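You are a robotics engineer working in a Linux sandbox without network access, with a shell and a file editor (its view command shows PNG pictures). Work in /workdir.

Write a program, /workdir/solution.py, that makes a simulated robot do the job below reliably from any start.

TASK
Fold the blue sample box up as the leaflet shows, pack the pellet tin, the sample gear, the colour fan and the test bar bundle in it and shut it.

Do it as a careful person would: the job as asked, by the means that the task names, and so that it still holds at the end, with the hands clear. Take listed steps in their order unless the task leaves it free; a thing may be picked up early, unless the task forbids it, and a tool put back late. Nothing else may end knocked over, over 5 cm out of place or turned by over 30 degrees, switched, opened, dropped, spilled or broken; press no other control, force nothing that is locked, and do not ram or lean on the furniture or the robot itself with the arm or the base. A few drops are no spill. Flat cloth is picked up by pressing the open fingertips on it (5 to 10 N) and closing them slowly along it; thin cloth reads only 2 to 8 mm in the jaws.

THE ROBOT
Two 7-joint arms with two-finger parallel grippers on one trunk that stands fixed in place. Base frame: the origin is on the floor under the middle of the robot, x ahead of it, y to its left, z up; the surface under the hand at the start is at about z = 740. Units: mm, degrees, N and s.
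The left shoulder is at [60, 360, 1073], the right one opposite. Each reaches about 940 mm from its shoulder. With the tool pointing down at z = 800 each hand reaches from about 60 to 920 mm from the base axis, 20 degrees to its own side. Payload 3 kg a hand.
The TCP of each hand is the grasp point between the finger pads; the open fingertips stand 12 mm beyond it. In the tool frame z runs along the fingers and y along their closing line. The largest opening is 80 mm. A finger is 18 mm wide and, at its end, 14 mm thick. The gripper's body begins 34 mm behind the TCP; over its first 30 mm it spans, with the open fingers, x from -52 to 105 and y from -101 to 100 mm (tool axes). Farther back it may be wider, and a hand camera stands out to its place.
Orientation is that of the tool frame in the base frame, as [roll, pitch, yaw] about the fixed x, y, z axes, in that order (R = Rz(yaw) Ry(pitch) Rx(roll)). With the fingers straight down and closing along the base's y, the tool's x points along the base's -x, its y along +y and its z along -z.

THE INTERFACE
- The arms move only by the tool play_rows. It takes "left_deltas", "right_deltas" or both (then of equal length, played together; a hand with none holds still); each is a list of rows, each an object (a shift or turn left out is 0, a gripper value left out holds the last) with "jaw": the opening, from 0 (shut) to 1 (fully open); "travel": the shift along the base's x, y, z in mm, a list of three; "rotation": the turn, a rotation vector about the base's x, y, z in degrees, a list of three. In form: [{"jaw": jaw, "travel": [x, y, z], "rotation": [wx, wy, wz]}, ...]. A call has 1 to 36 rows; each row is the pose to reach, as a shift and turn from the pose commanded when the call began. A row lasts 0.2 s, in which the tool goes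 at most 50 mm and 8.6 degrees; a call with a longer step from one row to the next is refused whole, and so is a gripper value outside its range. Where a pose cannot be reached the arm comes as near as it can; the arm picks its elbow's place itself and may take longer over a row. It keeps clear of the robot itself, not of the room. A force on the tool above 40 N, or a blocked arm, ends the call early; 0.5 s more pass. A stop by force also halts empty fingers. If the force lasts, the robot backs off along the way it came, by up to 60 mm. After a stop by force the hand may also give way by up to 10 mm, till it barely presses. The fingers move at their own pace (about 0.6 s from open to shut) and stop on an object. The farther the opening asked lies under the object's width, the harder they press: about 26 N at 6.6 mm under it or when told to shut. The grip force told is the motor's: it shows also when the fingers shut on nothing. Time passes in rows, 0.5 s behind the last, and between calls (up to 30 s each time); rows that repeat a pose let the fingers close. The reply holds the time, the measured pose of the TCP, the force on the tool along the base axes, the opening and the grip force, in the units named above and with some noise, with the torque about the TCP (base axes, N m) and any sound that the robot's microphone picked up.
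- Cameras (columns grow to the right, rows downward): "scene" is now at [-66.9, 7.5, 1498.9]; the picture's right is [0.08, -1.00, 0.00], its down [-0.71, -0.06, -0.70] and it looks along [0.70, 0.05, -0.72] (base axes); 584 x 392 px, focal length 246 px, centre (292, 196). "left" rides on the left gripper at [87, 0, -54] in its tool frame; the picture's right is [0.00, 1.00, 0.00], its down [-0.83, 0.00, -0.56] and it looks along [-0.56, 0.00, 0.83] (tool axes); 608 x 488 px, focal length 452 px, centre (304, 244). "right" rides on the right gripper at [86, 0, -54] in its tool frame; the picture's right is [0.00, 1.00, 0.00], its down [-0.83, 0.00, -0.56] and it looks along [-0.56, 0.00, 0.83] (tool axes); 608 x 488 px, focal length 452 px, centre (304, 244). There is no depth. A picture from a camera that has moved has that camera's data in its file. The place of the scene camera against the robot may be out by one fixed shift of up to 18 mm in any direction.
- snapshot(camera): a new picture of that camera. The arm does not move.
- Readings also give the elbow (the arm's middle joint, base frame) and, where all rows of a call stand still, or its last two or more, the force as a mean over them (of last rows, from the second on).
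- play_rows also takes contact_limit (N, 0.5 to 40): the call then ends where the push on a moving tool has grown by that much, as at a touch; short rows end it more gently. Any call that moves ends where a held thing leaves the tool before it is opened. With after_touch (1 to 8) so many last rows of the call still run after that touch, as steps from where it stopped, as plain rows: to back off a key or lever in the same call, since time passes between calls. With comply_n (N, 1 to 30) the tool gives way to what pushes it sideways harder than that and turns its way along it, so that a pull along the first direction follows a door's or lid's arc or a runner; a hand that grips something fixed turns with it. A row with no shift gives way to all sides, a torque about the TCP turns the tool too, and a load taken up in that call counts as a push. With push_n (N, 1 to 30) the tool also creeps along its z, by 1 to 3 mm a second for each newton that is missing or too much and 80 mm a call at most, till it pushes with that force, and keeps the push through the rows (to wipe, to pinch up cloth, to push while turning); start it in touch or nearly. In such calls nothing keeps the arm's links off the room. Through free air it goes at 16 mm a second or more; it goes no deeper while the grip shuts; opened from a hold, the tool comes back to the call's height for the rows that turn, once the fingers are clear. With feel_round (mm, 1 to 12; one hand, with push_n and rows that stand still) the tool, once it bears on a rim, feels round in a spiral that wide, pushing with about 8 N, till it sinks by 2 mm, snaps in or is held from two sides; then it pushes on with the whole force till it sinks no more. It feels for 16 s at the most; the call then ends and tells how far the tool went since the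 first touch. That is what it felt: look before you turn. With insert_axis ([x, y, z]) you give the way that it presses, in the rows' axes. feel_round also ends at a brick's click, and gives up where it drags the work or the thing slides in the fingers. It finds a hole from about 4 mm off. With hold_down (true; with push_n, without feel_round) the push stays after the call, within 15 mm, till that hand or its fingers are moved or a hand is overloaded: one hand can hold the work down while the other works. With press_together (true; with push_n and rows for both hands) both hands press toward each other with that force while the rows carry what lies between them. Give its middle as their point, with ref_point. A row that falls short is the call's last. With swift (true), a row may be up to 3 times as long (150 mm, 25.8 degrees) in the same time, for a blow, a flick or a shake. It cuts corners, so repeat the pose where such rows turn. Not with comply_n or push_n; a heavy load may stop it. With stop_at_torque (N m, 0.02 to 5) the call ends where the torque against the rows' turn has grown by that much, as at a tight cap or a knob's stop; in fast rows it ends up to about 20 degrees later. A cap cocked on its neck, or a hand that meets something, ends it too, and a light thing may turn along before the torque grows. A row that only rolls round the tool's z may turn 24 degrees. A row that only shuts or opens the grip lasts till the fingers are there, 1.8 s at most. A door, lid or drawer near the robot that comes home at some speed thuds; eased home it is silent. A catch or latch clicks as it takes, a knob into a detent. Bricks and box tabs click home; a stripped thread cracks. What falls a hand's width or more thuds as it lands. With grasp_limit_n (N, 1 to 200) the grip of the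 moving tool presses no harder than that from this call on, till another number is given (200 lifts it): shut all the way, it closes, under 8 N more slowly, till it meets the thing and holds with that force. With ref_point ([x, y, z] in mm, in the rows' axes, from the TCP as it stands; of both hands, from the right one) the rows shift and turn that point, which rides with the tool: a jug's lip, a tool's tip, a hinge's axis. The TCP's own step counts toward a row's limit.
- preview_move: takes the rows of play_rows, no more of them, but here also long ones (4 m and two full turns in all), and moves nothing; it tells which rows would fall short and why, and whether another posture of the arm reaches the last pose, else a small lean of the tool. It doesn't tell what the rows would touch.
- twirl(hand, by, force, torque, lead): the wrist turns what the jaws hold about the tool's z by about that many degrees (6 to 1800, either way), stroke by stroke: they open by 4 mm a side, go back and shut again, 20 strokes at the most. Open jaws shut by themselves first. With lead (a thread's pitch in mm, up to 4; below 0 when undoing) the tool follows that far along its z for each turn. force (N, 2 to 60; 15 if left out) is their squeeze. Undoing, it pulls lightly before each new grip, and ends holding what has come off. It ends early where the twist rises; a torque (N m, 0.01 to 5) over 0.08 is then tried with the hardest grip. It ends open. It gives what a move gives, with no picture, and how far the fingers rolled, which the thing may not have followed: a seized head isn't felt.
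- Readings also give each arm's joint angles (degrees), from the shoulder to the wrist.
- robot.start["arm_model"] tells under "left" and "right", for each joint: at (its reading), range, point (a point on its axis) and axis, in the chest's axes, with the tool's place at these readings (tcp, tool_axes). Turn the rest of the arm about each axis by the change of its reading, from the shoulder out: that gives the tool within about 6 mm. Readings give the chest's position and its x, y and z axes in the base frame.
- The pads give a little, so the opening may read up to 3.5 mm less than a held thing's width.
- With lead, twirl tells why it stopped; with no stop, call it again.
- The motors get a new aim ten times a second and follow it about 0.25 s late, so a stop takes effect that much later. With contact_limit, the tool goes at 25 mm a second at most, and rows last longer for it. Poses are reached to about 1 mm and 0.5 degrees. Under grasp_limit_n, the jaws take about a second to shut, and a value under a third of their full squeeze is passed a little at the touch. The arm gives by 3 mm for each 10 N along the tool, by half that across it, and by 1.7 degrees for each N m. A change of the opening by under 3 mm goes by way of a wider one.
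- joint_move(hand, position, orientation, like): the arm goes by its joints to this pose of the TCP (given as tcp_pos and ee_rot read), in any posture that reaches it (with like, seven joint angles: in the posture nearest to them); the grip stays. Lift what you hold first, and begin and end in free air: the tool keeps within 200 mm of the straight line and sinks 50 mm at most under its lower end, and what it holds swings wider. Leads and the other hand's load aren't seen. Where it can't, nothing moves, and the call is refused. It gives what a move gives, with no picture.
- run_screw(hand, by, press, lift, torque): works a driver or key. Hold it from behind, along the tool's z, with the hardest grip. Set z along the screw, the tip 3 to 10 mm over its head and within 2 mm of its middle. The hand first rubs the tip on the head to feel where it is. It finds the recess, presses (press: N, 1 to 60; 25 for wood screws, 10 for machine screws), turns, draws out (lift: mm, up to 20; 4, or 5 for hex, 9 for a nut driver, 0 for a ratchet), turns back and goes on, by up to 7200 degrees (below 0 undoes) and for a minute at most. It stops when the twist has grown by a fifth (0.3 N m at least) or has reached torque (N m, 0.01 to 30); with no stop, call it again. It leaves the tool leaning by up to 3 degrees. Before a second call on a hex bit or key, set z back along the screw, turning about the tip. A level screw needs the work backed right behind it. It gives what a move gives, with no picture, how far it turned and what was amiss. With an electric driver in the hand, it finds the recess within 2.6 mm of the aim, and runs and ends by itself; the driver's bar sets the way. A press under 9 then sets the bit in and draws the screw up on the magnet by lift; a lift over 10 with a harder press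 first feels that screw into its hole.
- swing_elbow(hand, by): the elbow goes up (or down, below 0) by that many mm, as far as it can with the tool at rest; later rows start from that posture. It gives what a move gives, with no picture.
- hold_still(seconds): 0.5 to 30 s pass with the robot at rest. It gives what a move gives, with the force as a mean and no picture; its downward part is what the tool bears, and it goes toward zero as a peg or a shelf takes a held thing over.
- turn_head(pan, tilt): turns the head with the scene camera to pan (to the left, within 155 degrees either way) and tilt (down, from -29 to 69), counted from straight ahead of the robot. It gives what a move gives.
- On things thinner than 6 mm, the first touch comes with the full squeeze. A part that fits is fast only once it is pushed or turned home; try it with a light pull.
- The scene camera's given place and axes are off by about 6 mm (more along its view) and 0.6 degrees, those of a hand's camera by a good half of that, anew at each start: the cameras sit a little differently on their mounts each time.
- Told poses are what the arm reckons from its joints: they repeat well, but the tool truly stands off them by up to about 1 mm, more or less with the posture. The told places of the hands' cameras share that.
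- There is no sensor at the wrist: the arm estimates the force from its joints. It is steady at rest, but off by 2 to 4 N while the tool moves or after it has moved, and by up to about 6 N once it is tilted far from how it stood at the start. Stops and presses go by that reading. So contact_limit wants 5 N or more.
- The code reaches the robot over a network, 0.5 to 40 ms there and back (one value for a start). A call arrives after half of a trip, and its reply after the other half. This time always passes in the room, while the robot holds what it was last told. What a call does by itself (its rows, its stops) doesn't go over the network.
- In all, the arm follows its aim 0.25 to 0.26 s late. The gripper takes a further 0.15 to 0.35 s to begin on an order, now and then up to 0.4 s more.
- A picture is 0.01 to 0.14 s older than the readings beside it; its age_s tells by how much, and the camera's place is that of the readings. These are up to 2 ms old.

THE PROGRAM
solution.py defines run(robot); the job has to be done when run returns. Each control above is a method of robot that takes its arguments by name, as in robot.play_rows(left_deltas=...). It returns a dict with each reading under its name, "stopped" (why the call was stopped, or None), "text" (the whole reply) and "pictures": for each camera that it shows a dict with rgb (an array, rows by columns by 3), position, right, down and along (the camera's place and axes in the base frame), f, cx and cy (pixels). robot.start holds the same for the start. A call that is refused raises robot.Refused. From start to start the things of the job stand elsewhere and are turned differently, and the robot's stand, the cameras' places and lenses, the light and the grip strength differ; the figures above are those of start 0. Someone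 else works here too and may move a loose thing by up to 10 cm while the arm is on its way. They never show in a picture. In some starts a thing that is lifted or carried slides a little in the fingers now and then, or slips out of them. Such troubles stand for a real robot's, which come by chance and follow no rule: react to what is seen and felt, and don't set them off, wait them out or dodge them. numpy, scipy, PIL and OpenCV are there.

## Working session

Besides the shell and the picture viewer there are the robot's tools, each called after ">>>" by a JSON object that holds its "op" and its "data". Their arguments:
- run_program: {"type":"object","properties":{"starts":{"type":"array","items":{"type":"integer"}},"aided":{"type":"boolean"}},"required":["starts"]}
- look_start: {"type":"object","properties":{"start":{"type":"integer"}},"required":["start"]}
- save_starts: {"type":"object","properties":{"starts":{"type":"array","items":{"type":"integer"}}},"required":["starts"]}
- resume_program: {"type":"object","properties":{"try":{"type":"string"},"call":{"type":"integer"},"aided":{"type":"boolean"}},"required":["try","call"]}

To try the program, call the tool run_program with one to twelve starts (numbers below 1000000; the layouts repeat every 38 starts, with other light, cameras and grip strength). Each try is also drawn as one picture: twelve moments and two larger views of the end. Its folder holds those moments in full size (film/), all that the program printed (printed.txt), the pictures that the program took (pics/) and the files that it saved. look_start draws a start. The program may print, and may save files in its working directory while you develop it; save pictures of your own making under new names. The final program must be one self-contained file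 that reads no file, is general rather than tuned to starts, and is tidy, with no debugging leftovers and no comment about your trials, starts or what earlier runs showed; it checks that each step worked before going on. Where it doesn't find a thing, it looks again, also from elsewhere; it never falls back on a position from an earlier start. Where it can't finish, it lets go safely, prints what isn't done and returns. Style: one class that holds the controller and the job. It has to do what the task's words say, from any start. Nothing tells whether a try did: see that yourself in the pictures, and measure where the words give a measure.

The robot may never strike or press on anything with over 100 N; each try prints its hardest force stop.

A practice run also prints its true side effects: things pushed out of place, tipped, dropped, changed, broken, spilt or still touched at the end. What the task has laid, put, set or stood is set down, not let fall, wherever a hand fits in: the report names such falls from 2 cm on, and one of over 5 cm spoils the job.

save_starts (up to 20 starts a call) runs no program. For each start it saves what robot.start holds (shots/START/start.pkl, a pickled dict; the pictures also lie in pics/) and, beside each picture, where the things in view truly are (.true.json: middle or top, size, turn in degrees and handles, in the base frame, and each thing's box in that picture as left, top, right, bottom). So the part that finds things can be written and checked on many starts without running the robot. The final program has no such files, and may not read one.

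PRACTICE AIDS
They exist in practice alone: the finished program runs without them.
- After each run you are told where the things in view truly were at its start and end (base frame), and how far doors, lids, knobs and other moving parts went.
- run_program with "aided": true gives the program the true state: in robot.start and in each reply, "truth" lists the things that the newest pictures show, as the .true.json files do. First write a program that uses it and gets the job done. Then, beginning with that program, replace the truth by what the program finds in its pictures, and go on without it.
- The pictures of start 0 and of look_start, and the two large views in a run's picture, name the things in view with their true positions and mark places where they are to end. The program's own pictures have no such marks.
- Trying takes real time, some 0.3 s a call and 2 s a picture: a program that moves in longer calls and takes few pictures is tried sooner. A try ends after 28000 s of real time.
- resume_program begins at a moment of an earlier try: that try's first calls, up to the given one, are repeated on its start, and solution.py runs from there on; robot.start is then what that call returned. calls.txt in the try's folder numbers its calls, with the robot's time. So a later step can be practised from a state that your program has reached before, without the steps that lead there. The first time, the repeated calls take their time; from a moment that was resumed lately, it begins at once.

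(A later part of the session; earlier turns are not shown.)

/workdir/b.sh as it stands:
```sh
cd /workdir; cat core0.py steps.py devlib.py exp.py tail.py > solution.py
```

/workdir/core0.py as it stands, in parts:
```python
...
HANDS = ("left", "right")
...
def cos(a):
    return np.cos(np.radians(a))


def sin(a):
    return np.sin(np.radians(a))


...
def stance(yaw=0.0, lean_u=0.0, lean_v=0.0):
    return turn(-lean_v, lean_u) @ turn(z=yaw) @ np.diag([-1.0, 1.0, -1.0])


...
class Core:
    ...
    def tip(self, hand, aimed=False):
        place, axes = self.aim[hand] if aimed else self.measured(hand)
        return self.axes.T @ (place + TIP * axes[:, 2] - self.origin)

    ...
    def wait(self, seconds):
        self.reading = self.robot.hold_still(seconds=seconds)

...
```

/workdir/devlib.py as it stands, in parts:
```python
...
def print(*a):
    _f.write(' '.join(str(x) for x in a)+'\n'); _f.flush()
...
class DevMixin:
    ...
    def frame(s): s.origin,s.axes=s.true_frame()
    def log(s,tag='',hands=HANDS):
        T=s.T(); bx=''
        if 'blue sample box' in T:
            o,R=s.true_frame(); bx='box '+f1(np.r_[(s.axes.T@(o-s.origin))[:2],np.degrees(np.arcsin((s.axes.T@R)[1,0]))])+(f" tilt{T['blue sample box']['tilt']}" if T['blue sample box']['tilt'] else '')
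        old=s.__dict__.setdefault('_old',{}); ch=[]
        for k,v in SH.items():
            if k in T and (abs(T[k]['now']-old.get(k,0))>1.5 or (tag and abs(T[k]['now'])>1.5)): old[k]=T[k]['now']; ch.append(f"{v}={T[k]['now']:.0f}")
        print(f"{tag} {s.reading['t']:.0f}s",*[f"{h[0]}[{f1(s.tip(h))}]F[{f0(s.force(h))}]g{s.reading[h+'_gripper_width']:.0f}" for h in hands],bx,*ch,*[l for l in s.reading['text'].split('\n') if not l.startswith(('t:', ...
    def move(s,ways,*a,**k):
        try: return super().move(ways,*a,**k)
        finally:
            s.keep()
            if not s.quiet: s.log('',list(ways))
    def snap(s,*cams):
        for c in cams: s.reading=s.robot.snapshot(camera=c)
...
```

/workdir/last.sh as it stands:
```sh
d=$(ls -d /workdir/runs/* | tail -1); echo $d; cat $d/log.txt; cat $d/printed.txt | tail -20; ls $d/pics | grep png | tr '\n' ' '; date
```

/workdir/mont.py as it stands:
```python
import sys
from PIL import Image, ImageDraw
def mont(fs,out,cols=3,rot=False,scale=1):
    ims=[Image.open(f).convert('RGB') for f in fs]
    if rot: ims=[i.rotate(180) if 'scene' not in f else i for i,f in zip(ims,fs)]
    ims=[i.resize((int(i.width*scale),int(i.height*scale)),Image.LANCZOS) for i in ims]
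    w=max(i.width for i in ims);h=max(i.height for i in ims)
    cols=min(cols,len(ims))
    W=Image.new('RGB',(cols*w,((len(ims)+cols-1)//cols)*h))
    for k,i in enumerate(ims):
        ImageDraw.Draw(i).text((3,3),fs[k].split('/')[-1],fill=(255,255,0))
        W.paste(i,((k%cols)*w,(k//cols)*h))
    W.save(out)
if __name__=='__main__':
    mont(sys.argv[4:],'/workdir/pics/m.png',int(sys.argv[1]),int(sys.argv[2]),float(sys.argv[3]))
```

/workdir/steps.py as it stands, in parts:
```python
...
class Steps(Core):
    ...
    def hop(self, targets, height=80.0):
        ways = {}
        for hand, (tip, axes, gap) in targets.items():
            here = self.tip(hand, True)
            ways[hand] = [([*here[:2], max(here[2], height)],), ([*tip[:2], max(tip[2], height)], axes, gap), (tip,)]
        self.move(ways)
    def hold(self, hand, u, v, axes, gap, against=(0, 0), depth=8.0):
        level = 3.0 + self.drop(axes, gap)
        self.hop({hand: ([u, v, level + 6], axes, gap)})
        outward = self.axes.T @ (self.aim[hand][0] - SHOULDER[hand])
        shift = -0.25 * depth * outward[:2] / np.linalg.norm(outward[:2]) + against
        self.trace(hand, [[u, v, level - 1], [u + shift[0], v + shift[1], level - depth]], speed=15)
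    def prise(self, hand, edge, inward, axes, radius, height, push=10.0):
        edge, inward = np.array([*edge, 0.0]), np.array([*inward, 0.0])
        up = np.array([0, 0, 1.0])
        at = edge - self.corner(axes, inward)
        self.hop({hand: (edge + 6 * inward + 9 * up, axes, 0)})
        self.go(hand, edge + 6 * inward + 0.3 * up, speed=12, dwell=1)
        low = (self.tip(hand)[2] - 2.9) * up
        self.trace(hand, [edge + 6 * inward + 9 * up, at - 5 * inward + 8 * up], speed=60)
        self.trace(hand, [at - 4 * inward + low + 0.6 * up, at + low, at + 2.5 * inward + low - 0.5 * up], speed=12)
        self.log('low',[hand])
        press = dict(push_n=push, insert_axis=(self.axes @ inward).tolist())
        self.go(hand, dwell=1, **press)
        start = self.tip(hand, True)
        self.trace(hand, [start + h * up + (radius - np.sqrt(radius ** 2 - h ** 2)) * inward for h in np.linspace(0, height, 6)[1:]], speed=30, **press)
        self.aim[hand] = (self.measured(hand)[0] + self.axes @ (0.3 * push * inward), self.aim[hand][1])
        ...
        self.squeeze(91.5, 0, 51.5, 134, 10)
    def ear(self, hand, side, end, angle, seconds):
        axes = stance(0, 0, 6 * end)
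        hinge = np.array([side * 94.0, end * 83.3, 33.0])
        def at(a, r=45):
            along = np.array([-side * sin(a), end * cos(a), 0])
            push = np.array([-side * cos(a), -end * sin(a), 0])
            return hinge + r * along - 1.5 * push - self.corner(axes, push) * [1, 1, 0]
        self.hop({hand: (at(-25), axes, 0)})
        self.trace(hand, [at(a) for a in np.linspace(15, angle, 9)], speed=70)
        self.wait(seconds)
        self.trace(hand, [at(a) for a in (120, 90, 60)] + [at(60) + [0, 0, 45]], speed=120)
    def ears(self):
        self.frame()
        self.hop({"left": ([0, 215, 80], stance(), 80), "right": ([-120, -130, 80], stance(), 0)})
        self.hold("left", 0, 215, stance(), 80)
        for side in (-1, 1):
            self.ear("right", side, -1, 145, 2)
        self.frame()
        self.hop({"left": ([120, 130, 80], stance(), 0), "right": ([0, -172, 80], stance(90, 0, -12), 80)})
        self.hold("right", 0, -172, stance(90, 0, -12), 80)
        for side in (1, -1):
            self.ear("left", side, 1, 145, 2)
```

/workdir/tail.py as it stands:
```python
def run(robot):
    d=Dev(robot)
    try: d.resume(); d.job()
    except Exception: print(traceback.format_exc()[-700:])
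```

```bash
cd /workdir && python3 - <<'EOF'
s=open('steps.py').read()
a=s.index("    def prise(");b=s.index("    def ear(")
s=s[:a]+'''    def feel_table(self, spots):
        """Touch the flat card with the fingertips; gives the height at which they just clear the table."""
        self.hop({h: ([*spot, 7], axes, gap) for h, (spot, axes, gap) in spots.items()})
        self.move({h: [([*spots[h][0], 0.5],)] for h in spots}, speed=12, dwell=1)
        return {h: self.tip(h)[2] - 2.2 for h in spots}
    def pair(self, hinge, v, width, angle, seconds, gap=30, load=10.5):
        sides = {"left": 1, "right": -1}
        low = self.feel_table({h: ((side * (hinge + 10), v + side * 15), stance(), gap) for h, side in sides.items()})
        def at(hand, u, z, lean=0):
            side = sides[hand]
            axes = stance(0, side * lean, side * max(lean, 0) * 0.4)
            return np.array([side * (hinge + u), v + side * 15, z + low[hand]]) - side * 8.7 * axes[:, 0], axes, gap
        def both(points, **options):
            self.move({h: [at(h, *p) for p in points] for h in HANDS}, **options)
        self.hop({h: at(h, width + 4, 5, -4) for h in HANDS}, height=12)
        both([(width + 4, 0, -4), (width - 5, 0, -4)], speed=12)
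        both([(width - 5, 10, -4)], speed=25)
        both([(width - 7, 10, -4)], speed=12)
        both([(width - 9, 10, -4)], speed=12)
        both([(width - load, 10, -4)], speed=12)
        r = width - 3
        both([(width - load, 0.45 * width, 0)] + [(r * cos(a), r * sin(a)) for a in (40, 50)], speed=30)
        both([(r * cos(a), r * sin(a) - e) for a, e in ((60, 1), (70, 2), (80, 4))], speed=30)
        r = width - 9
        for aa in np.linspace(90, angle, 6).reshape(3,2):
            both([(r * cos(a) + 1.5 * sin(a), 1 + r * sin(a) - 1.5 * cos(a), min(20, a - 85)) for a in aa], speed=40)
        self.wait(seconds); self.log('held')
        both([(-20, r - 3, 20), (0, r, 15), (20, r, 5), (20, 80, 0)], speed=80)
'''+s[b:]
open('steps.py','w').write(s)
EOF
cat > exp.py <<'EOF'
class Dev(DevMixin,Steps):
    def job(s):
        s.frame()
        s.pair(91.5,0,51.5,150,8); s.log('SIDES'); s.snap('left','right')
        s.quiet=True
        s.ears(); s.log('EARS')
EOF
sed -i 's/1, 145, 2)/1, 152, 2)/' steps.py; ./b.sh
```

```text
(no output)
```

>>> {"op": "run_program", "data": {"starts": [12], "aided": true}}

```text
start 12: the program ran to its end; ended at 80 s after 39 calls; force stops 0; side effects: sb box inner is still touched; picture: runs/017_start12/film.png
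truly, at the start (base frame, mm): blue sample box middle [558.0, 20.0, 741.0], turned 7.0 degrees; pellet tin middle [603.0, -330.0, 749.0], turned -19.0 degrees; blue sample box inside top [558.0, 22.0, 743.0], turned 7.0 degrees; sample gear middle [857.0, -206.0, 748.0], turned -154.0 degrees; colour fan middle [733.0, 462.0, 748.0], turned 65.0 degrees; test bar bundle middle [495.0, 426.0, 748.0], turned -66.0 degrees; blue sample box left lid wing middle [425.0, 228.0, 741.0], turned to 0.0 degrees (shut 90.0, open 0.0); blue sample box left front ear middle [456.0, -105.0, 741.0], turned to -0.0 degrees (shut 90.0, open 0.0); blue sample box inner wall middle [579.0, -148.0, 741.0], turned to -0.0 degrees (shut 90.0, open 0.0); blue sample box lid middle [532.0, 238.0, 741.0], turned to 0.0 degrees (shut 90.0, open 0.0); blue sample box lid flap middle [520.0, 340.0, 741.0], turned to 0.0 degrees (shut 90.0, open 0.0); blue sample box wall top middle [575.0, -120.0, 741.0], turned to -0.0 degrees (shut 90.0, open 0.0); blue sample box front wall middle [572.0, -91.0, 741.0], turned to -0.0 degrees (shut 90.0, open 0.0); blue sample box left back ear middle [429.0, 117.0, 741.0], turned to 0.0 degrees (shut 90.0, open 0.0); blue sample box back wall middle [545.0, 132.0, 741.0], turned to -0.0 degrees (shut 90.0, open 0.0); blue sample box right lid wing middle [637.0, 254.0, 741.0], turned to 0.0 degrees (shut 90.0, open 0.0)
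truly, at the end (base frame, mm): blue sample box middle [606.0, 26.0, 742.0], turned 9.0 degrees; pellet tin middle [603.0, -330.0, 749.0], turned -19.0 degrees; blue sample box inside top [606.0, 27.0, 743.0], turned 9.0 degrees; colour fan middle [733.0, 462.0, 748.0], turned 65.0 degrees; test bar bundle middle [495.0, 426.0, 748.0], turned -66.0 degrees; blue sample box inner wall middle [632.0, -142.0, 741.0], turned to 0.1 degrees (shut 90.0, open 0.0); blue sample box wall top middle [628.0, -114.0, 741.0], turned to -0.1 degrees (shut 90.0, open 0.0); blue sample box front wall middle [623.0, -85.0, 741.0], turned to 0.0 degrees (shut 90.0, open 0.0); blue sample box left back ear middle [474.0, 119.0, 742.0], turned to 0.2 degrees (shut 90.0, open 0.0); blue sample box back wall middle [590.0, 137.0, 742.0], turned to -0.0 degrees (shut 90.0, open 0.0); blue sample box right front ear middle [683.0, -50.0, 769.0], turned to 84.7 degrees (shut 90.0, open 0.0); blue sample box left front ear middle [508.0, -103.0, 742.0], turned to 0.3 degrees (shut 90.0, open 0.0); blue sample box left lid wing middle [467.0, 230.0, 742.0], turned to 0.1 degrees (shut 90.0, open 0.0); blue sample box lid middle [574.0, 243.0, 742.0], turned to 0.0 degrees (shut 90.0, open 0.0); blue sample box right back ear middle [658.0, 120.0, 769.0], turned to 85.5 degrees (shut 90.0, open 0.0); blue sample box left side middle [491.0, 8.0, 742.0], turned to 0.2 degrees (shut 90.0, open 0.0)
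truly, parts that move: blue sample box left lid wing turns from 90 (shut) to 0 (open) degrees: 0 at the start, 0 to 0.1 on the way, 0.1 at the end; blue sample box left front ear turns from 90 (shut) to 0 (open) degrees: -0 at the start, -0 to 0.3 on the way, 0.3 at the end; blue sample box inner wall turns from 90 (shut) to 0 (open) degrees: -0 at the start, -0 to 0.1 on the way, 0.1 at the end; blue sample box lid turns from 90 (shut) to 0 (open) degrees: 0 at the start, 0 to 0 on the way, 0 at the end; blue sample box lid flap turns from 90 (shut) to 0 (open) degrees: 0 at the start, 0 to 0.1 on the way, 0.1 at the end; blue sample box wall top turns from 90 (shut) to 0 (open) degrees: -0 at the start, -0.1 to -0 on the way, -0.1 at the end; blue sample box front wall turns from 90 (shut) to 0 (open) degrees: -0 at the start, -0 to 0.6 on the way, 0 at the end; blue sample box left back ear turns from 90 (shut) to 0 (open) degrees: 0 at the start, 0 to 0.2 on the way, 0.2 at the end
```

```bash
cd /workdir && ./last.sh
```

```text
/workdir/runs/017_start12
 4s l[101.5,15.2,7.2]F[0,0,-1]g30 r[-101.4,-15.1,7.1]F[0,0,2]g30 box -0.2,-0.0,0.1
 5s l[101.5,15.1,3.2]F[-2,2,5]g30 r[-101.5,-15.1,3.3]F[-2,-2,7]g30 box -0.2,-0.0,0.1
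 6s l[155.8,15.0,6.7]F[-1,0,-1]g30 r[-156.1,-15.1,7.2]F[0,0,0]g30 box -0.2,-0.0,0.0
 8s l[151.3,16.7,2.7]F[10,1,-1]g30 r[-151.0,-14.7,1.3]F[-11,-0,4]g30 box 0.7,1.0,0.3
 9s l[150.8,17.1,12.9]F[8,1,0]g30 r[-151.6,-15.0,10.2]F[-9,-0,-1]g30 box 0.0,1.0,0.6 tilt1
 10s l[151.1,18.0,13.3]F[12,1,1]g30 r[-151.0,-14.7,9.2]F[-14,0,-1]g30 box 0.4,1.9,0.7 tilt1
 11s l[150.6,18.1,14.4]F[17,1,2]g30 r[-150.9,-15.5,8.8]F[-18,-0,0]g30 box 0.2,1.1,0.8 tilt1 LS=4 RS=5
 12s l[149.9,18.1,14.7]F[19,1,1]g30 r[-150.1,-15.4,8.5]F[-21,-1,0]g30 box 0.6,1.6,0.9 tilt1 LS=8 RS=12
 14s l[137.0,16.3,44.6]F[9,3,10]g30 r[-137.2,-14.7,36.8]F[-14,-0,1]g30 box 11.0,0.8,0.4 tilt6 LS=12 RS=64 BW=2
 15s l[109.2,14.7,47.0]F[-0,1,5]g30 r[-108.8,-15.6,44.6]F[-0,1,0]g30 box 35.7,-0.2,0.2 LS=0 RS=118 BW=0
 16s l[92.5,15.0,43.5]F[-2,-0,7]g30 r[-92.8,-15.2,42.2]F[0,-0,1]g30 box 27.7,0.6,0.0 RS=129
 18s l[77.2,15.0,37.5]F[2,-1,8]g30 r[-76.5,-15.1,34.2]F[0,0,2]g30 box 18.8,0.7,0.2 RS=138 RFE=-3 RBE=-3
 19s l[70.3,15.1,33.0]F[7,0,23]g30 r[-63.5,-15.3,21.7]F[-0,0,1]g30 box 15.3,0.3,0.2 RS=144 RFE=-13 RBE=-13
held 28s l[65.5,14.9,26.0]F[-1,-0,12]g30 r[-63.5,-15.0,21.9]F[0,-1,0]g30 box 15.1,0.3,0.1 RS=154 RFE=-51 RBE=-51
 30s l[120.6,14.8,80.7]F[-2,0,-1]g30 r[-120.3,-15.0,81.6]F[-0,1,-2]g30 box 48.4,-0.6,1.7 RS=90 RFE=-23 RBE=-23
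SIDES 30s l[120.6,14.8,80.7]F[-2,0,-1]g30 r[-120.3,-15.0,81.6]F[-0,1,-2]g30 box 48.4,-0.6,1.7 RS=90 RFE=-23 RBE=-23
EARS 80s l[-64.9,121.9,77.7]F[-1,0,-2]g0 r[0.2,-171.8,4.9]F[-1,0,16]g80 box -0.2,0.9,0.1 RFE=85 RBE=86
000_left.png 000_right.png 000_scene.png 020_left.png 021_right.png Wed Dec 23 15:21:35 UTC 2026
```

```bash
cd /workdir
cat > exp.py <<'EOF'
class Dev(DevMixin,Steps):
    def front(s):
        U=50
        def lead(d,z,gap,lean=0,lu=0):
            axes=stance(0,lu,-lean)
            return np.array([U,-86.5+d,z])-axes[:,1]*(14+gap/2), axes, gap
        def back(d,z,gap,lean=0,lu=0):
            axes=stance(0,lu,-lean)
            return np.array([U,-86.5+d,z])+axes[:,1]*(gap/2), axes, gap
        def run(f,pts,**k): s.move({'right':[f(*p) for p in pts]},**k)
        low=s.feel_table({'right':((U,-175),stance(),0)})['right']
        s.hop({'right':lead(-112.5,6,0)},height=10)
        s.hold('left',-25,40,stance(0,10,10),0,(0,-1))
        run(lead,[(-112.5,low,0),(-105,low,0)],speed=12)
        r=105
        run(lead,[(-r*cos(a),r*sin(a)+low-a/30,0) for a in (4,8,15,22,30,40,50,60)],speed=50)
        run(lead,[(-85,62,0,10),(-97,35,0,20),(-95,16,0,25)],speed=80)
        for pts in (((92,12),(89,22),(87,34)),((86,46),(86,60)),((88,75),(90,87)),((92,98),)):
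            run(lead,[(-r*cos(a),r*sin(a),44 if a>50 else 0,25+max(0,a-60)*.4) for r,a in pts],speed=50)
        run(lead,[(24,90,44,47)],speed=40)
        for p in ((-2,42,44,50),(-2,42,44,40),(-2,42,44,30),(-2,42,44,15),(-2,42,40,0),(-2,32,36,0,3),(-2,24,30,0,5),(-2,18,22,0,5),(-2,18,14,0,5)):
            run(back,[p],speed=25)
            if p[3]==30: s.snap('left')
        run(back,[(0.4,18,6,0,5)],speed=20,dwell=3)
        s.log('PINCH')
        s.snap('left')
        run(back,[(-8.6,18,24,0,5)],dwell=3)
        run(back,[(-8.6,80,24,0,5)])
    def job(s):
        s.frame()
        s.front(); s.log('FRONT'); s.snap('left','right')
EOF
./b.sh
```

```text
(no output)
```

>>> {"op": "resume_program", "data": {"try": "012_start12", "call": 37, "aided": true}}

```text
start 12: the program ran to its end; ended at 115 s after 30 calls; force stops 0; side effects: sb box is still touched; picture: runs/018_start12/film.png
truly, at the start (base frame, mm): blue sample box middle [558.0, 20.0, 741.0], turned 7.0 degrees; pellet tin middle [603.0, -330.0, 749.0], turned -19.0 degrees; blue sample box inside top [558.0, 22.0, 743.0], turned 7.0 degrees; sample gear middle [857.0, -206.0, 748.0], turned -154.0 degrees; colour fan middle [733.0, 462.0, 748.0], turned 65.0 degrees; test bar bundle middle [495.0, 426.0, 748.0], turned -66.0 degrees; blue sample box left lid wing middle [425.0, 228.0, 741.0], turned to 0.0 degrees (shut 90.0, open 0.0); blue sample box left front ear middle [456.0, -105.0, 741.0], turned to -0.0 degrees (shut 90.0, open 0.0); blue sample box inner wall middle [579.0, -148.0, 741.0], turned to -0.0 degrees (shut 90.0, open 0.0); blue sample box lid middle [532.0, 238.0, 741.0], turned to 0.0 degrees (shut 90.0, open 0.0); blue sample box lid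 flap middle [520.0, 340.0, 741.0], turned to 0.0 degrees (shut 90.0, open 0.0); blue sample box wall top middle [575.0, -120.0, 741.0], turned to -0.0 degrees (shut 90.0, open 0.0); blue sample box front wall middle [572.0, -91.0, 741.0], turned to -0.0 degrees (shut 90.0, open 0.0); blue sample box left back ear middle [429.0, 117.0, 741.0], turned to 0.0 degrees (shut 90.0, open 0.0); blue sample box back wall middle [545.0, 132.0, 741.0], turned to -0.0 degrees (shut 90.0, open 0.0); blue sample box right lid wing middle [637.0, 254.0, 741.0], turned to 0.0 degrees (shut 90.0, open 0.0)
truly, at the end (base frame, mm): blue sample box middle [572.0, 21.0, 741.0], turned 10.0 degrees; pellet tin middle [603.0, -330.0, 749.0], turned -19.0 degrees; blue sample box inside top [572.0, 23.0, 743.0], turned 10.0 degrees; sample gear middle [857.0, -206.0, 748.0], turned -154.0 degrees; colour fan middle [733.0, 462.0, 748.0], turned 65.0 degrees; test bar bundle middle [495.0, 426.0, 748.0], turned -66.0 degrees; blue sample box left back ear middle [487.0, 97.0, 773.0], turned to 77.5 degrees (shut 90.0, open 0.0); blue sample box right front ear middle [654.0, -55.0, 772.0], turned to 78.7 degrees (shut 90.0, open 0.0); blue sample box back wall middle [553.0, 132.0, 741.0], turned to 0.1 degrees (shut 90.0, open 0.0); blue sample box left side middle [475.0, 4.0, 766.0], turned to 75.0 degrees (shut 90.0, open 0.0); blue sample box front wall middle [591.0, -89.0, 746.0], turned to 11.0 degrees (shut 90.0, open 0.0); blue sample box wall top middle [596.0, -117.0, 752.0], turned to -1.6 degrees (shut 90.0, open 0.0); blue sample box inner wall middle [601.0, -145.0, 756.0], turned to -1.6 degrees (shut 90.0, open 0.0); blue sample box right side middle [667.0, 38.0,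 767.0], turned to 78.9 degrees (shut 90.0, open 0.0); blue sample box left front ear middle [518.0, -79.0, 774.0], turned to 78.6 degrees (shut 90.0, open 0.0); blue sample box lid middle [534.0, 237.0, 742.0], turned to -0.1 degrees (shut 90.0, open 0.0)
truly, parts that move: blue sample box left lid wing turns from 90 (shut) to 0 (open) degrees: 0 at the start, 0 to 0.3 on the way, 0.3 at the end; blue sample box left front ear turns from 90 (shut) to 0 (open) degrees: -0 at the start, -0 to 78.6 on the way, 78.6 at the end; blue sample box inner wall turns from 90 (shut) to 0 (open) degrees: -0 at the start, -1.9 to 0.1 on the way, -1.6 at the end; blue sample box lid turns from 90 (shut) to 0 (open) degrees: 0 at the start, -0.1 to 0.1 on the way, -0.1 at the end; blue sample box lid flap turns from 90 (shut) to 0 (open) degrees: 0 at the start, 0 to 0 on the way, 0 at the end; blue sample box wall top turns from 90 (shut) to 0 (open) degrees: -0 at the start, -2.2 to -0 on the way, -1.6 at the end; blue sample box front wall turns from 90 (shut) to 0 (open) degrees: -0 at the start, -0 to 13.1 on the way, 11 at the end; blue sample box left back ear turns from 90 (shut) to 0 (open) degrees: 0 at the start, 0 to 77.6 on the way, 77.5 at the end
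```

```bash
cd /workdir && ./last.sh
```

```text
/workdir/runs/018_start12
no state: resync
 77s l[482.8,131.3,90.0]F[-1,1,-1]g0 r[585.4,-151.2,8.3]F[0,-0,0]g80 box 563.0,20.2,7.9 LS=75 LFE=79 RFE=79 LBE=78
 81s r[50.5,-175.0,7.8]F[-0,0,2]g0 box 4.1,-0.6,0.9
 82s r[50.7,-174.7,3.2]F[-3,-1,7]g0 box 8.6,-1.2,1.5
 83s r[49.7,-212.8,6.4]F[1,1,1]g0 box 8.4,-1.1,1.5
 85s l[-24.8,39.7,13.0]F[-2,-1,2]g0 box 8.4,-1.1,1.5 RS=81
 87s l[-24.7,40.3,4.7]F[-2,1,15]g0 box 8.5,-1.2,1.5
 89s r[49.6,-208.0,1.5]F[1,-6,-1]g0 box 8.6,-0.5,1.5
 92s r[49.6,-152.7,89.8]F[-0,1,0]g0 box 9.2,-0.2,1.9 FW=13
 94s r[50.1,-193.5,11.0]F[-2,-1,3]g0 box 9.1,-0.2,2.1 FW=6 WT=-2 IW=-2
 96s r[49.4,-170.5,43.5]F[-0,-2,1]g0 box 9.0,-0.2,2.1 FW=11
 98s r[50.3,-161.3,59.8]F[-0,-1,1]g44 box 9.0,-0.2,2.1
 99s r[49.7,-120.2,69.8]F[-2,1,2]g44 box 9.0,-0.2,2.1
 100s r[50.0,-100.7,68.2]F[-3,-2,1]g44 box 9.0,-0.2,2.1
 101s r[49.9,-86.2,64.2]F[-2,-2,1]g44 box 9.0,-0.2,2.1
 102s r[49.3,-73.7,59.5]F[-2,-2,2]g44 box 9.1,-0.2,2.1 RFE=85
 103s r[49.8,-70.9,56.6]F[-0,-2,-0]g44 box 9.0,-0.2,2.1
 104s r[49.7,-68.7,53.7]F[-1,-2,-0]g44 box 9.0,-0.4,2.1
 105s r[49.8,-67.0,48.6]F[-1,-1,0]g44 box 9.0,-0.4,2.1
 107s r[50.5,-69.2,42.0]F[1,-0,-0]g40 box 9.0,-0.4,2.1 RFE=83
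 108s r[49.6,-69.6,31.9]F[-1,1,0]g36 box 9.0,-0.4,2.1 RFE=85
 109s r[49.5,-73.2,24.8]F[0,1,1]g30 box 9.0,-0.4,2.1
 110s r[49.5,-76.9,18.1]F[-0,2,1]g22 box 9.0,-0.4,2.1
 111s r[50.0,-80.9,18.3]F[-0,1,0]g14 box 9.0,-0.4,2.1
 112s r[49.5,-82.2,18.5]F[0,1,0]g6 box 9.0,-0.4,2.1 RFE=87
PINCH 112s l[-24.5,40.4,4.7]F[-3,1,14]g0 r[49.5,-82.2,18.5]F[0,1,0]g6 box 9.0,-0.4,2.1 LS=75 RS=79 LFE=79 RFE=87 LBE=78 FW=11 WT=-2 IW=-2
 114s r[49.4,-82.2,18.7]F[1,1,-1]g24 box 9.0,-0.4,2.1 RFE=79
 115s r[49.3,-82.0,80.3]F[1,2,1]g24 box 9.0,-0.4,2.1
FRONT 115s l[-24.5,40.4,4.7]F[-2,1,14]g0 r[49.3,-82.0,80.3]F[1,2,1]g24 box 9.0,-0.4,2.1 LS=75 RS=79 LFE=79 RFE=79 LBE=78 FW=11 WT=-2 IW=-2
050_right.png 072_left.png 082_left.png 085_left.png 086_right.png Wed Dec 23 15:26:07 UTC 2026
```

```bash
cd /workdir && python3 - <<'EOF'
s=open('exp.py').read()
a=s.index("        low=s.feel_table");b=s.index("        run(lead,[(24,90")
s=s[:a]+'''        s.hop({'right':lead(-113,5,0)})
        s.hold('left',-25,40,stance(0,10,10),0,(0,-1))
        run(lead,[(-113,-1.8,0)],speed=12,dwell=1)
        low=s.tip('right')[2]+0.5
        run(lead,[(-113,low+.2,0),(-113,low+.2,0),(-110,low,0),(-104.5,low,0)],speed=12)
        run(lead,[(-(104.5-a/25)*cos(a),(104.5-a/25)*sin(a)+low,0) for a in (4,8,15,22,30,40,50)],speed=50)
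        run(lead,[(-95,75,0),(-113,45,0),(-115,4,0)],speed=80)
        for pts in (((104,3),(101,8),(97,16)),((92,30),(88,45),(87,60)),((88,75),(90,87)),((92,98),)):
            run(lead,[(-r*cos(a),r*sin(a),44 if a>50 else 0,a*.4) for r,a in pts],speed=50)
'''+s[b:]
open('exp.py','w').write(s)
EOF
./b.sh
```

```text
(no output)
```

>>> {"op": "resume_program", "data": {"try": "012_start12", "call": 37, "aided": true}}

```text
start 12: the program ran to its end; ended at 104 s after 18 calls; force stops 1, the hardest at 48 N; side effects: sb box is still touched; sb box inner is still touched; picture: runs/019_start12/film.png
truly, at the start (base frame, mm): blue sample box middle [558.0, 20.0, 741.0], turned 7.0 degrees; pellet tin middle [603.0, -330.0, 749.0], turned -19.0 degrees; blue sample box inside top [558.0, 22.0, 743.0], turned 7.0 degrees; sample gear middle [857.0, -206.0, 748.0], turned -154.0 degrees; colour fan middle [733.0, 462.0, 748.0], turned 65.0 degrees; test bar bundle middle [495.0, 426.0, 748.0], turned -66.0 degrees; blue sample box left lid wing middle [425.0, 228.0, 741.0], turned to 0.0 degrees (shut 90.0, open 0.0); blue sample box left front ear middle [456.0, -105.0, 741.0], turned to -0.0 degrees (shut 90.0, open 0.0); blue sample box inner wall middle [579.0, -148.0, 741.0], turned to -0.0 degrees (shut 90.0, open 0.0); blue sample box lid middle [532.0, 238.0, 741.0], turned to 0.0 degrees (shut 90.0, open 0.0); blue sample box lid flap middle [520.0, 340.0, 741.0], turned to 0.0 degrees (shut 90.0, open 0.0); blue sample box wall top middle [575.0, -120.0, 741.0], turned to -0.0 degrees (shut 90.0, open 0.0); blue sample box front wall middle [572.0, -91.0, 741.0], turned to -0.0 degrees (shut 90.0, open 0.0); blue sample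 box left back ear middle [429.0, 117.0, 741.0], turned to 0.0 degrees (shut 90.0, open 0.0); blue sample box back wall middle [545.0, 132.0, 741.0], turned to -0.0 degrees (shut 90.0, open 0.0); blue sample box right lid wing middle [637.0, 254.0, 741.0], turned to 0.0 degrees (shut 90.0, open 0.0)
truly, at the end (base frame, mm): blue sample box middle [566.0, 34.0, 741.0], turned 12.0 degrees; pellet tin middle [603.0, -330.0, 749.0], turned -19.0 degrees; blue sample box inside top [565.0, 35.0, 743.0], turned 12.0 degrees; colour fan middle [733.0, 462.0, 748.0], turned 65.0 degrees; test bar bundle middle [495.0, 426.0, 748.0], turned -66.0 degrees; blue sample box wall top middle [582.0, -41.0, 795.0], turned to 10.5 degrees (shut 90.0, open 0.0); blue sample box inner wall middle [579.0, -29.0, 820.0], turned to 7.0 degrees (shut 90.0, open 0.0); blue sample box right front ear middle [656.0, -11.0, 773.0], turned to 132.6 degrees (shut 90.0, open 0.0); blue sample box front wall middle [583.0, -47.0, 767.0], turned to 99.9 degrees (shut 90.0, open 0.0); blue sample box left back ear middle [472.0, 105.0, 776.0], turned to 77.2 degrees (shut 90.0, open 0.0); blue sample box back wall middle [541.0, 143.0, 741.0], turned to 0.0 degrees (shut 90.0, open 0.0); blue sample box left side middle [466.0, 12.0, 765.0], turned to 66.4 degrees (shut 90.0, open 0.0); blue sample box left front ear middle [503.0, -50.0, 775.0], turned to 121.0 degrees (shut 90.0, open 0.0); blue sample box right side middle [663.0, 55.0, 766.0], turned to 71.5 degrees (shut 90.0, open 0.0); blue sample box lid middle [518.0, 248.0, 742.0], turned to -0.0 degrees (shut 90.0, open 0.0); blue sample box left lid wing middle [413.0, 228.0, 742.0], turned to 0.3 degrees (shut 90.0, open 0.0)
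truly, parts that move: blue sample box left lid wing turns from 90 (shut) to 0 (open) degrees: 0 at the start, 0 to 0.3 on the way, 0.3 at the end; blue sample box left front ear turns from 90 (shut) to 0 (open) degrees: -0 at the start, -0 to 128 on the way, 121 at the end; blue sample box inner wall turns from 90 (shut) to 0 (open) degrees: -0 at the start, -0.8 to 13.1 on the way, 7 at the end; blue sample box lid turns from 90 (shut) to 0 (open) degrees: 0 at the start, -0.1 to 0 on the way, -0 at the end; blue sample box lid flap turns from 90 (shut) to 0 (open) degrees: 0 at the start, 0 to 0 on the way, 0 at the end; blue sample box wall top turns from 90 (shut) to 0 (open) degrees: -0 at the start, -1.1 to 15 on the way, 10.5 at the end; blue sample box front wall turns from 90 (shut) to 0 (open) degrees: -0 at the start, -0 to 101 on the way, 99.9 at the end; blue sample box left back ear turns from 90 (shut) to 0 (open) degrees: 0 at the start, 0 to 77.6 on the way, 77.2 at the end
```

```bash
cd /workdir && ./last.sh
```

```text
/workdir/runs/019_start12
no state: resync
 77s l[482.9,131.3,90.6]F[-2,1,-1]g0 r[585.2,-150.4,8.2]F[0,-0,1]g80 box 562.9,20.2,8.0 LS=75 LFE=79 RFE=79 LBE=78
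 81s r[50.5,-214.2,6.0]F[0,-0,1]g0 box 0.0,0.0,0.0
 82s l[-25.0,39.5,13.1]F[-2,-1,1]g0 box 0.0,0.0,-0.0 RS=80
 84s l[-24.8,39.9,4.5]F[-1,1,13]g0 box 0.3,-0.0,-0.0
 86s r[49.9,-213.9,0.5]F[-3,-1,4]g0 box 0.3,-0.0,-0.0
 88s r[49.8,-207.9,1.2]F[1,-5,1]g0 box 0.4,0.6,0.1
 91s r[50.2,-169.1,81.1]F[0,-5,2]g0 box 0.5,0.8,0.2 FW=35 WT=14 IW=13
 93s r[49.9,-216.2,4.7]F[-0,2,1]g0 box 0.7,0.8,0.3 FW=10 WT=-1 IW=-1
 94s r[50.4,-198.2,26.8]F[-2,-8,2]g0 box 0.7,0.8,0.3 FW=18 WT=3 IW=2
 97s r[50.0,-163.5,62.4]F[-1,-3,2]g44 box 1.0,1.5,0.6 FW=52 WT=10 IW=9
 98s r[50.0,-121.2,69.6]F[-1,-3,-0]g44 box 1.1,1.5,0.6 LS=73 RS=77 LFE=87 RFE=87 FW=81 WT=6 IW=5
 99s r[50.0,-102.8,69.2]F[-1,-5,0]g44 box 0.9,1.5,0.5 LFE=94 RFE=96 FW=92
 100s r[50.2,-87.8,64.0]F[-3,-5,2]g44 box 1.1,1.5,0.6 LFE=108 RFE=117 FW=95 WT=12 IW=9
 102s r[50.6,-77.5,60.0]F[-1,-9,3]g44 box 1.7,1.8,1.0 LS=71 LFE=120 RFE=133 FW=98 WT=15 IW=12
 102s r[52.0,-78.2,63.4]F[-3,-15,13]g44 box 2.1,2.6,1.4 LS=70 RS=75 LFE=125 RFE=138 FW=100 IW=9
 103s r[53.3,-78.3,67.0]F[-7,-22,26]g44 box 2.7,3.7,2.0 LS=68 LFE=128 RFE=141 IW=7
 104s r[54.5,-75.5,69.4]F[0,-3,2]g44 box 4.4,13.1,4.4 RS=72 LFE=121 RFE=133 WT=10 stopped in row 2 (right hand): the force on the tool passed its limit at 48 N (the readings are from after the stop); the commanded pose is now the measured one
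RONT'); s.snap('left','right')
    ~~~~~~~^^
  File "solution.py", line 252, in front
    run(back,[p],speed=25)
    ~~~^^^^^^^^^^^^^^^^^^^
  File "solution.py", line 240, in run
    def run(f,pts,**k): s.move({'right':[f(*p) for p in pts]},**k)
                        ~~~~~~^^^^^^^^^^^^^^^^^^^^^^^^^^^^^^^^^^^^
  File "solution.py", line 209, in move
    try: return super().move(ways,*a,**k)
                ~~~~~~~~~~~~^^^^^^^^^^^^^
  File "solution.py", line 81, in move
    raise Trouble(self.reading["stopped"])
<run_path>.Trouble: stopped in row 2 (right hand): the force on the tool passed its limit at 48 N (the readings are from after the stop); the commanded pose is now the measured one

050_right.png 071_left.png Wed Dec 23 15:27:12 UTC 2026
```

```bash
cd /workdir && cat > exp.py <<'EOF'
class Dev(DevMixin,Steps):
    def front(s):
        U=50
        def at(d,z,gap,lean,lu,part):
            axes=stance(0,lu,-lean)
            return np.array([U,-86.5+d,z])-axes[:,1]*part, axes, gap
        def lead(d,z,gap,lean=0,lu=0): return at(d,z,gap,lean,lu,14+gap/2)
        def flat(d,z,gap,lean=0,lu=0): return at(d,z,gap,lean,lu,8+gap/2)
        def back(d,z,gap,lean=0,lu=0): return at(d,z,gap,lean,lu,-gap/2)
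        def run(f,pts,**k): s.move({'right':[f(*p) for p in pts]},**k)
        s.hop({'right':lead(-113,5,0)})
        s.hold('left',-25,40,stance(0,10,10),0,(0,-1))
        run(lead,[(-113,-1.8,0)],speed=12,dwell=1)
        low=s.tip('right')[2]+0.5
        run(lead,[(-113,low+.2,0),(-113,low+.2,0),(-110,low,0),(-104.5,low,0)],speed=12)
        run(lead,[(-(104.5-a/25)*cos(a),(104.5-a/25)*sin(a)+low,0) for a in (4,8,15,22,30,40,50)],speed=50)
        run(lead,[(-95,75,0),(-113,45,0),(-115,4,0)],speed=80)
        run(lead,[(-r*cos(a),r*sin(a),54 if a>50 else 0,a/3) for r,a in ((104,3),(102,8),(99,16),(94,30),(90,45),(88,60),(88,75),(90,90))],speed=50)
        run(lead,[(3,108,54,30),(5,112,54,30)],speed=30)
        for p in ((4,109.5,54,30),(7,105,54,26),(11,101,54,22),(22,95,54,18),(38,88,54,15),(49,77,54,15)):
            run(flat,[p],speed=25)
        for p in ((-3,50,52,15),(-2,42,50,15),(-2,36,46,10),(-2,30,40,5,3),(-2,24,30,0,5),(-2,18,22,0,5),(-2,18,14,0,5)):
            run(back,[p],speed=25)
            if p[1]==42: s.snap('left')
        run(back,[(0.4,18,6,0,5)],speed=20,dwell=3)
        s.log('PINCH')
        s.snap('left')
        run(back,[(-8.6,18,24,0,5)],dwell=3)
        run(back,[(-8.6,80,24,0,5)])
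    def job(s):
        s.frame()
        s.front(); s.log('FRONT'); s.snap('left','right')
EOF
./b.sh
```

```text
(no output)
```

>>> {"op": "resume_program", "data": {"try": "012_start12", "call": 37, "aided": true}}

```text
start 12: the program ran to its end; ended at 119 s after 30 calls; force stops 0; side effects: sb box is still touched; picture: runs/020_start12/film.png
truly, at the start (base frame, mm): blue sample box middle [558.0, 20.0, 741.0], turned 7.0 degrees; pellet tin middle [603.0, -330.0, 749.0], turned -19.0 degrees; blue sample box inside top [558.0, 22.0, 743.0], turned 7.0 degrees; sample gear middle [857.0, -206.0, 748.0], turned -154.0 degrees; colour fan middle [733.0, 462.0, 748.0], turned 65.0 degrees; test bar bundle middle [495.0, 426.0, 748.0], turned -66.0 degrees; blue sample box left lid wing middle [425.0, 228.0, 741.0], turned to 0.0 degrees (shut 90.0, open 0.0); blue sample box left front ear middle [456.0, -105.0, 741.0], turned to -0.0 degrees (shut 90.0, open 0.0); blue sample box inner wall middle [579.0, -148.0, 741.0], turned to -0.0 degrees (shut 90.0, open 0.0); blue sample box lid middle [532.0, 238.0, 741.0], turned to 0.0 degrees (shut 90.0, open 0.0); blue sample box lid flap middle [520.0, 340.0, 741.0], turned to 0.0 degrees (shut 90.0, open 0.0); blue sample box wall top middle [575.0, -120.0, 741.0], turned to -0.0 degrees (shut 90.0, open 0.0); blue sample box front wall middle [572.0, -91.0, 741.0], turned to -0.0 degrees (shut 90.0, open 0.0); blue sample box left back ear middle [429.0, 117.0, 741.0], turned to 0.0 degrees (shut 90.0, open 0.0); blue sample box back wall middle [545.0, 132.0, 741.0], turned to -0.0 degrees (shut 90.0, open 0.0); blue sample box right lid wing middle [637.0, 254.0, 741.0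], turned to 0.0 degrees (shut 90.0, open 0.0)
truly, at the end (base frame, mm): blue sample box middle [564.0, 20.0, 741.0], turned 9.0 degrees; pellet tin middle [603.0, -330.0, 749.0], turned -19.0 degrees; blue sample box inside top [564.0, 21.0, 743.0], turned 9.0 degrees; sample gear middle [857.0, -206.0, 748.0], turned -154.0 degrees; colour fan middle [733.0, 462.0, 748.0], turned 65.0 degrees; test bar bundle middle [495.0, 426.0, 748.0], turned -66.0 degrees; blue sample box inner wall middle [579.0, -77.0, 801.0], turned to 60.2 degrees (shut 90.0, open 0.0); blue sample box left back ear middle [480.0, 97.0, 773.0], turned to 77.4 degrees (shut 90.0, open 0.0); blue sample box back wall middle [547.0, 131.0, 741.0], turned to 0.1 degrees (shut 90.0, open 0.0); blue sample box wall top middle [582.0, -98.0, 785.0], turned to 36.8 degrees (shut 90.0, open 0.0); blue sample box left side middle [467.0, 5.0, 766.0], turned to 75.7 degrees (shut 90.0, open 0.0); blue sample box front wall middle [580.0, -82.0, 761.0], turned to 50.8 degrees (shut 90.0, open 0.0); blue sample box right side middle [658.0, 34.0, 767.0], turned to 80.7 degrees (shut 90.0, open 0.0); blue sample box lid middle [530.0, 236.0, 742.0], turned to -0.1 degrees (shut 90.0, open 0.0); blue sample box left lid wing middle [424.0, 223.0, 742.0], turned to 0.3 degrees (shut 90.0, open 0.0); blue sample box right lid wing middle [635.0, 256.0, 742.0], turned to 0.1 degrees (shut 90.0, open 0.0)
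truly, parts that move: blue sample box left lid wing turns from 90 (shut) to 0 (open) degrees: 0 at the start, 0 to 0.3 on the way, 0.3 at the end; blue sample box left front ear turns from 90 (shut) to 0 (open) degrees: -0 at the start, -0 to 106.2 on the way, 78.7 at the end; blue sample box inner wall turns from 90 (shut) to 0 (open) degrees: -0 at the start, -0.8 to 113.5 on the way, 60.2 at the end; blue sample box lid turns from 90 (shut) to 0 (open) degrees: 0 at the start, -0.3 to 0 on the way, -0.1 at the end; blue sample box lid flap turns from 90 (shut) to 0 (open) degrees: 0 at the start, 0 to 0 on the way, 0 at the end; blue sample box wall top turns from 90 (shut) to 0 (open) degrees: -0 at the start, -1.1 to 66.7 on the way, 36.8 at the end; blue sample box front wall turns from 90 (shut) to 0 (open) degrees: -0 at the start, -0 to 90.1 on the way, 50.8 at the end; blue sample box left back ear turns from 90 (shut) to 0 (open) degrees: 0 at the start, 0 to 77.6 on the way, 77.4 at the end
```

```bash
cd /workdir && ./last.sh
```

```text
/workdir/runs/020_start12
no state: resync
 77s l[482.9,131.3,90.6]F[-2,1,-1]g0 r[585.2,-150.4,8.2]F[0,-0,1]g80 box 562.9,20.2,8.0 LS=75 LFE=79 RFE=79 LBE=78
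 81s r[50.8,-214.2,5.6]F[0,0,1]g0 box 0.0,0.0,0.0
 83s l[-24.8,39.5,12.5]F[-3,-1,0]g0 box 0.0,0.0,-0.0 RS=80
 84s l[-24.6,40.2,4.5]F[-2,1,14]g0 box 0.0,0.0,-0.0
 86s r[49.8,-213.9,0.5]F[-2,-0,4]g0 box 0.0,0.0,-0.0
 88s r[50.2,-208.0,1.0]F[0,-6,1]g0 box 0.1,0.0,0.0
 91s r[50.0,-169.2,80.9]F[0,-6,3]g0 box 0.1,0.7,0.1 FW=34 WT=14 IW=13
 93s r[49.9,-215.4,4.8]F[-0,1,2]g0 box 0.2,0.7,0.1 FW=10 WT=-1 IW=-1
 97s r[49.6,-123.1,70.0]F[-1,-4,-1]g53 box 0.7,1.6,0.5 LS=73 RS=77 LFE=88 RFE=88 FW=84 WT=6 IW=5
 99s r[49.4,-117.3,92.7]F[-1,-2,2]g54 box 0.8,1.6,0.5
 99s r[49.5,-113.5,93.0]F[-2,-2,2]g53 box 0.8,1.6,0.6 FW=87
 100s r[49.7,-110.4,93.2]F[-5,-2,7]g54 box 0.8,0.9,0.5 WT=8 IW=7
 101s r[49.7,-108.1,92.7]F[-1,-1,9]g54 box 0.7,0.9,0.5 FW=83 WT=13 IW=13
 102s r[49.6,-96.3,87.8]F[-2,-1,7]g54 box 1.0,0.9,0.6 LFE=86 FW=79 WT=32 IW=15
 103s r[49.6,-82.2,81.3]F[-2,-1,4]g54 box 1.0,0.9,0.6 LFE=93 FW=84 WT=42
 105s r[51.9,-77.8,76.2]F[-3,-16,15]g52 box 2.5,2.7,1.7 FW=81 WT=48
 106s r[54.8,-73.6,68.4]F[-2,-20,22]g50 box 4.0,6.3,3.1 LS=76 RS=79 LFE=90 RFE=86 FW=75 WT=62 IW=17
 108s r[50.6,-63.7,52.1]F[1,1,7]g56 box 2.8,3.5,2.7 LS=82 RS=83 LFE=106 RFE=100 FW=86 WT=58 IW=33
 110s r[50.9,-63.4,46.4]F[-1,2,9]g46 box 2.9,3.5,2.7 LS=87 RS=86 LFE=104 RFE=96 IW=46
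 110s r[50.7,-67.7,35.4]F[2,2,5]g40 box 2.7,3.3,2.6 LFE=89 RFE=89 WT=65 IW=62
 111s r[50.9,-71.9,28.2]F[1,3,5]g30 box 2.6,2.3,2.4 FW=88 IW=84
 113s r[50.0,-75.3,20.7]F[0,4,2]g22 box 2.2,1.5,2.1 RS=87 IW=98
 114s r[49.2,-79.4,19.2]F[0,4,3]g13 box 1.7,0.4,1.6 FW=90 IW=108
 116s r[49.1,-81.3,18.8]F[1,5,1]g9 box 1.5,-0.2,1.4 IW=114
PINCH 116s l[-24.4,38.9,4.6]F[-2,-1,12]g0 r[49.1,-81.3,18.8]F[1,5,1]g9 box 1.5,-0.2,1.4 LS=88 RS=88 LFE=90 RFE=90 LBE=77 FW=90 WT=66 IW=114
 117s r[49.4,-82.2,19.0]F[-2,4,2]g24 box 1.6,-0.2,1.4 WT=62 IW=107
 118s r[49.1,-84.0,80.9]F[0,-1,1]g24 box 0.7,-0.5,0.9 LS=76 RS=81 LFE=79 RFE=80 FW=51 WT=37 IW=60
FRONT 118s l[-24.7,38.5,4.6]F[-3,-2,13]g0 r[49.1,-84.0,80.9]F[0,-1,1]g24 box 0.7,-0.5,0.9 LS=76 RS=81 LFE=79 RFE=80 LBE=77 FW=51 WT=37 IW=60
050_right.png 074_left.png 082_left.png 086_left.png 087_right.png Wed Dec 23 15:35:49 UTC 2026
```

```bash
cd /workdir && ls runs/020_start12/film && python3 - <<'EOF'
from PIL import Image
import glob
fs=sorted(glob.glob('/workdir/runs/020_start12/film/*'))
print([ (f.split('/')[-1],Image.open(f).size) for f in fs if f.endswith(('png','jpg'))])
EOF
python3 mont.py 2 1 1 runs/020_start12/pics/074_left.png runs/020_start12/pics/087_right.png
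```

```text
00_76s.png
01_83s.png
02_83s.png
03_88s.png
04_93s.png
05_99s.png
06_99s.png
07_105s.png
08_110s.png
09_117s.png
10_117s.png
11_119s.png
[('00_76s.png', (640, 400)), ('01_83s.png', (640, 400)), ('02_83s.png', (640, 400)), ('03_88s.png', (640, 400)), ('04_93s.png', (640, 400)), ('05_99s.png', (640, 400)), ('06_99s.png', (640, 400)), ('07_105s.png', (640, 400)), ('08_110s.png', (640, 400)), ('09_117s.png', (640, 400)), ('10_117s.png', (640, 400)), ('11_119s.png', (640, 400))]
```

View /workdir/runs/020_start12/film.png

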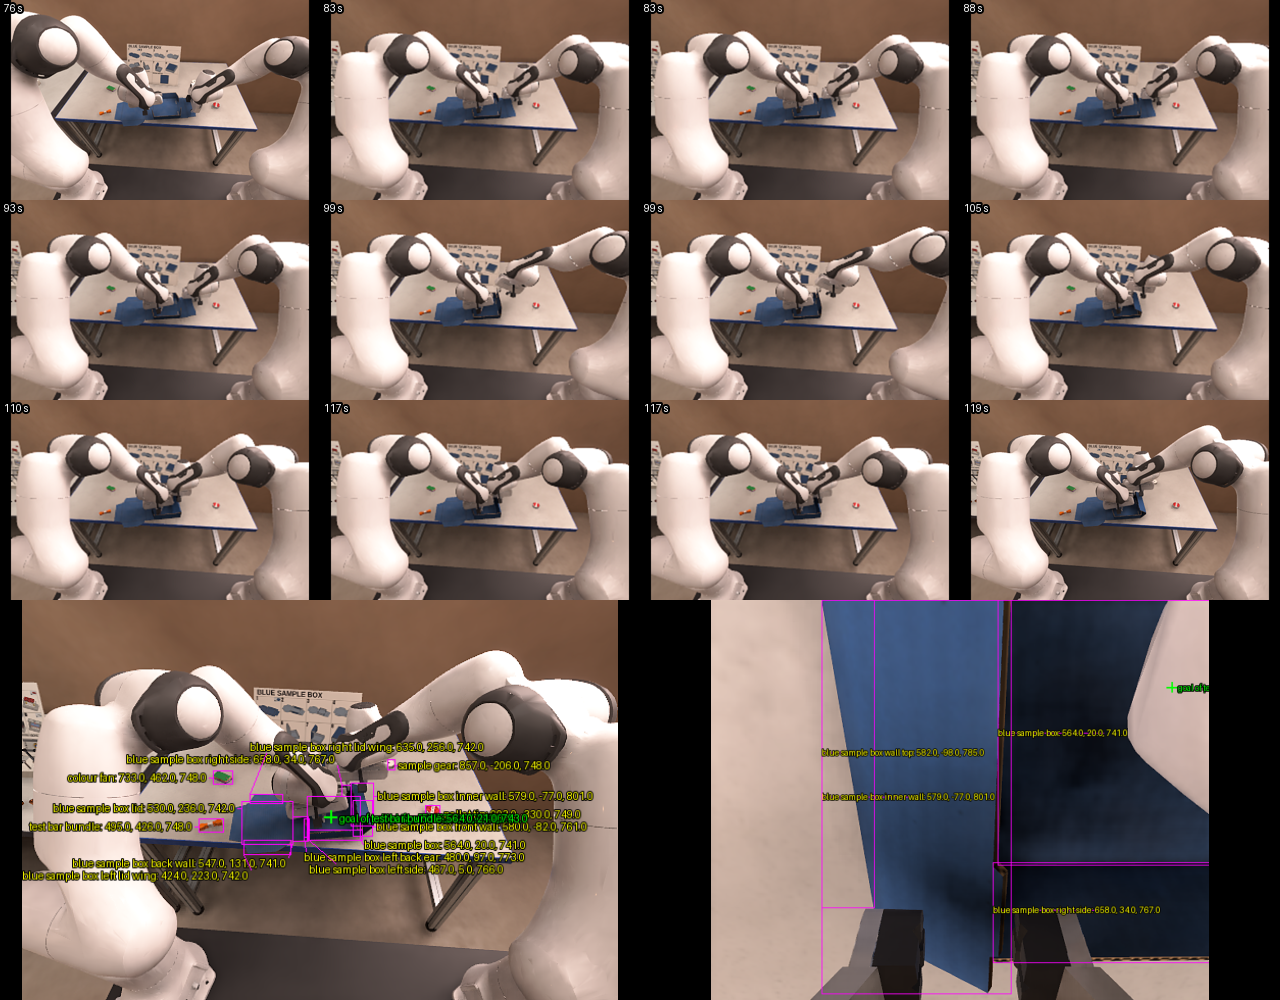

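```bash
cd /workdir && python3 - <<'EOF'
s=open('exp.py').read()
s=s.replace("s.hold('left',-25,40,stance(0,10,10),0,(0,-1))","s.hold('left',-20,50,stance(0,12,22),0,(0,-1))")
a=s.index("        run(back,[(0.4,18");b=s.index("        s.log('PINCH')")
s=s[:a]+'''        run(back,[(-1,16,9,0,3)],speed=20,dwell=1)
        for z in (12,9,6,3,0): run(back,[(-1,z,9,0,3)],speed=12,dwell=1)
'''+s[b:]
open('exp.py','w').write(s)
EOF
./b.sh
```

```text
(no output)
```

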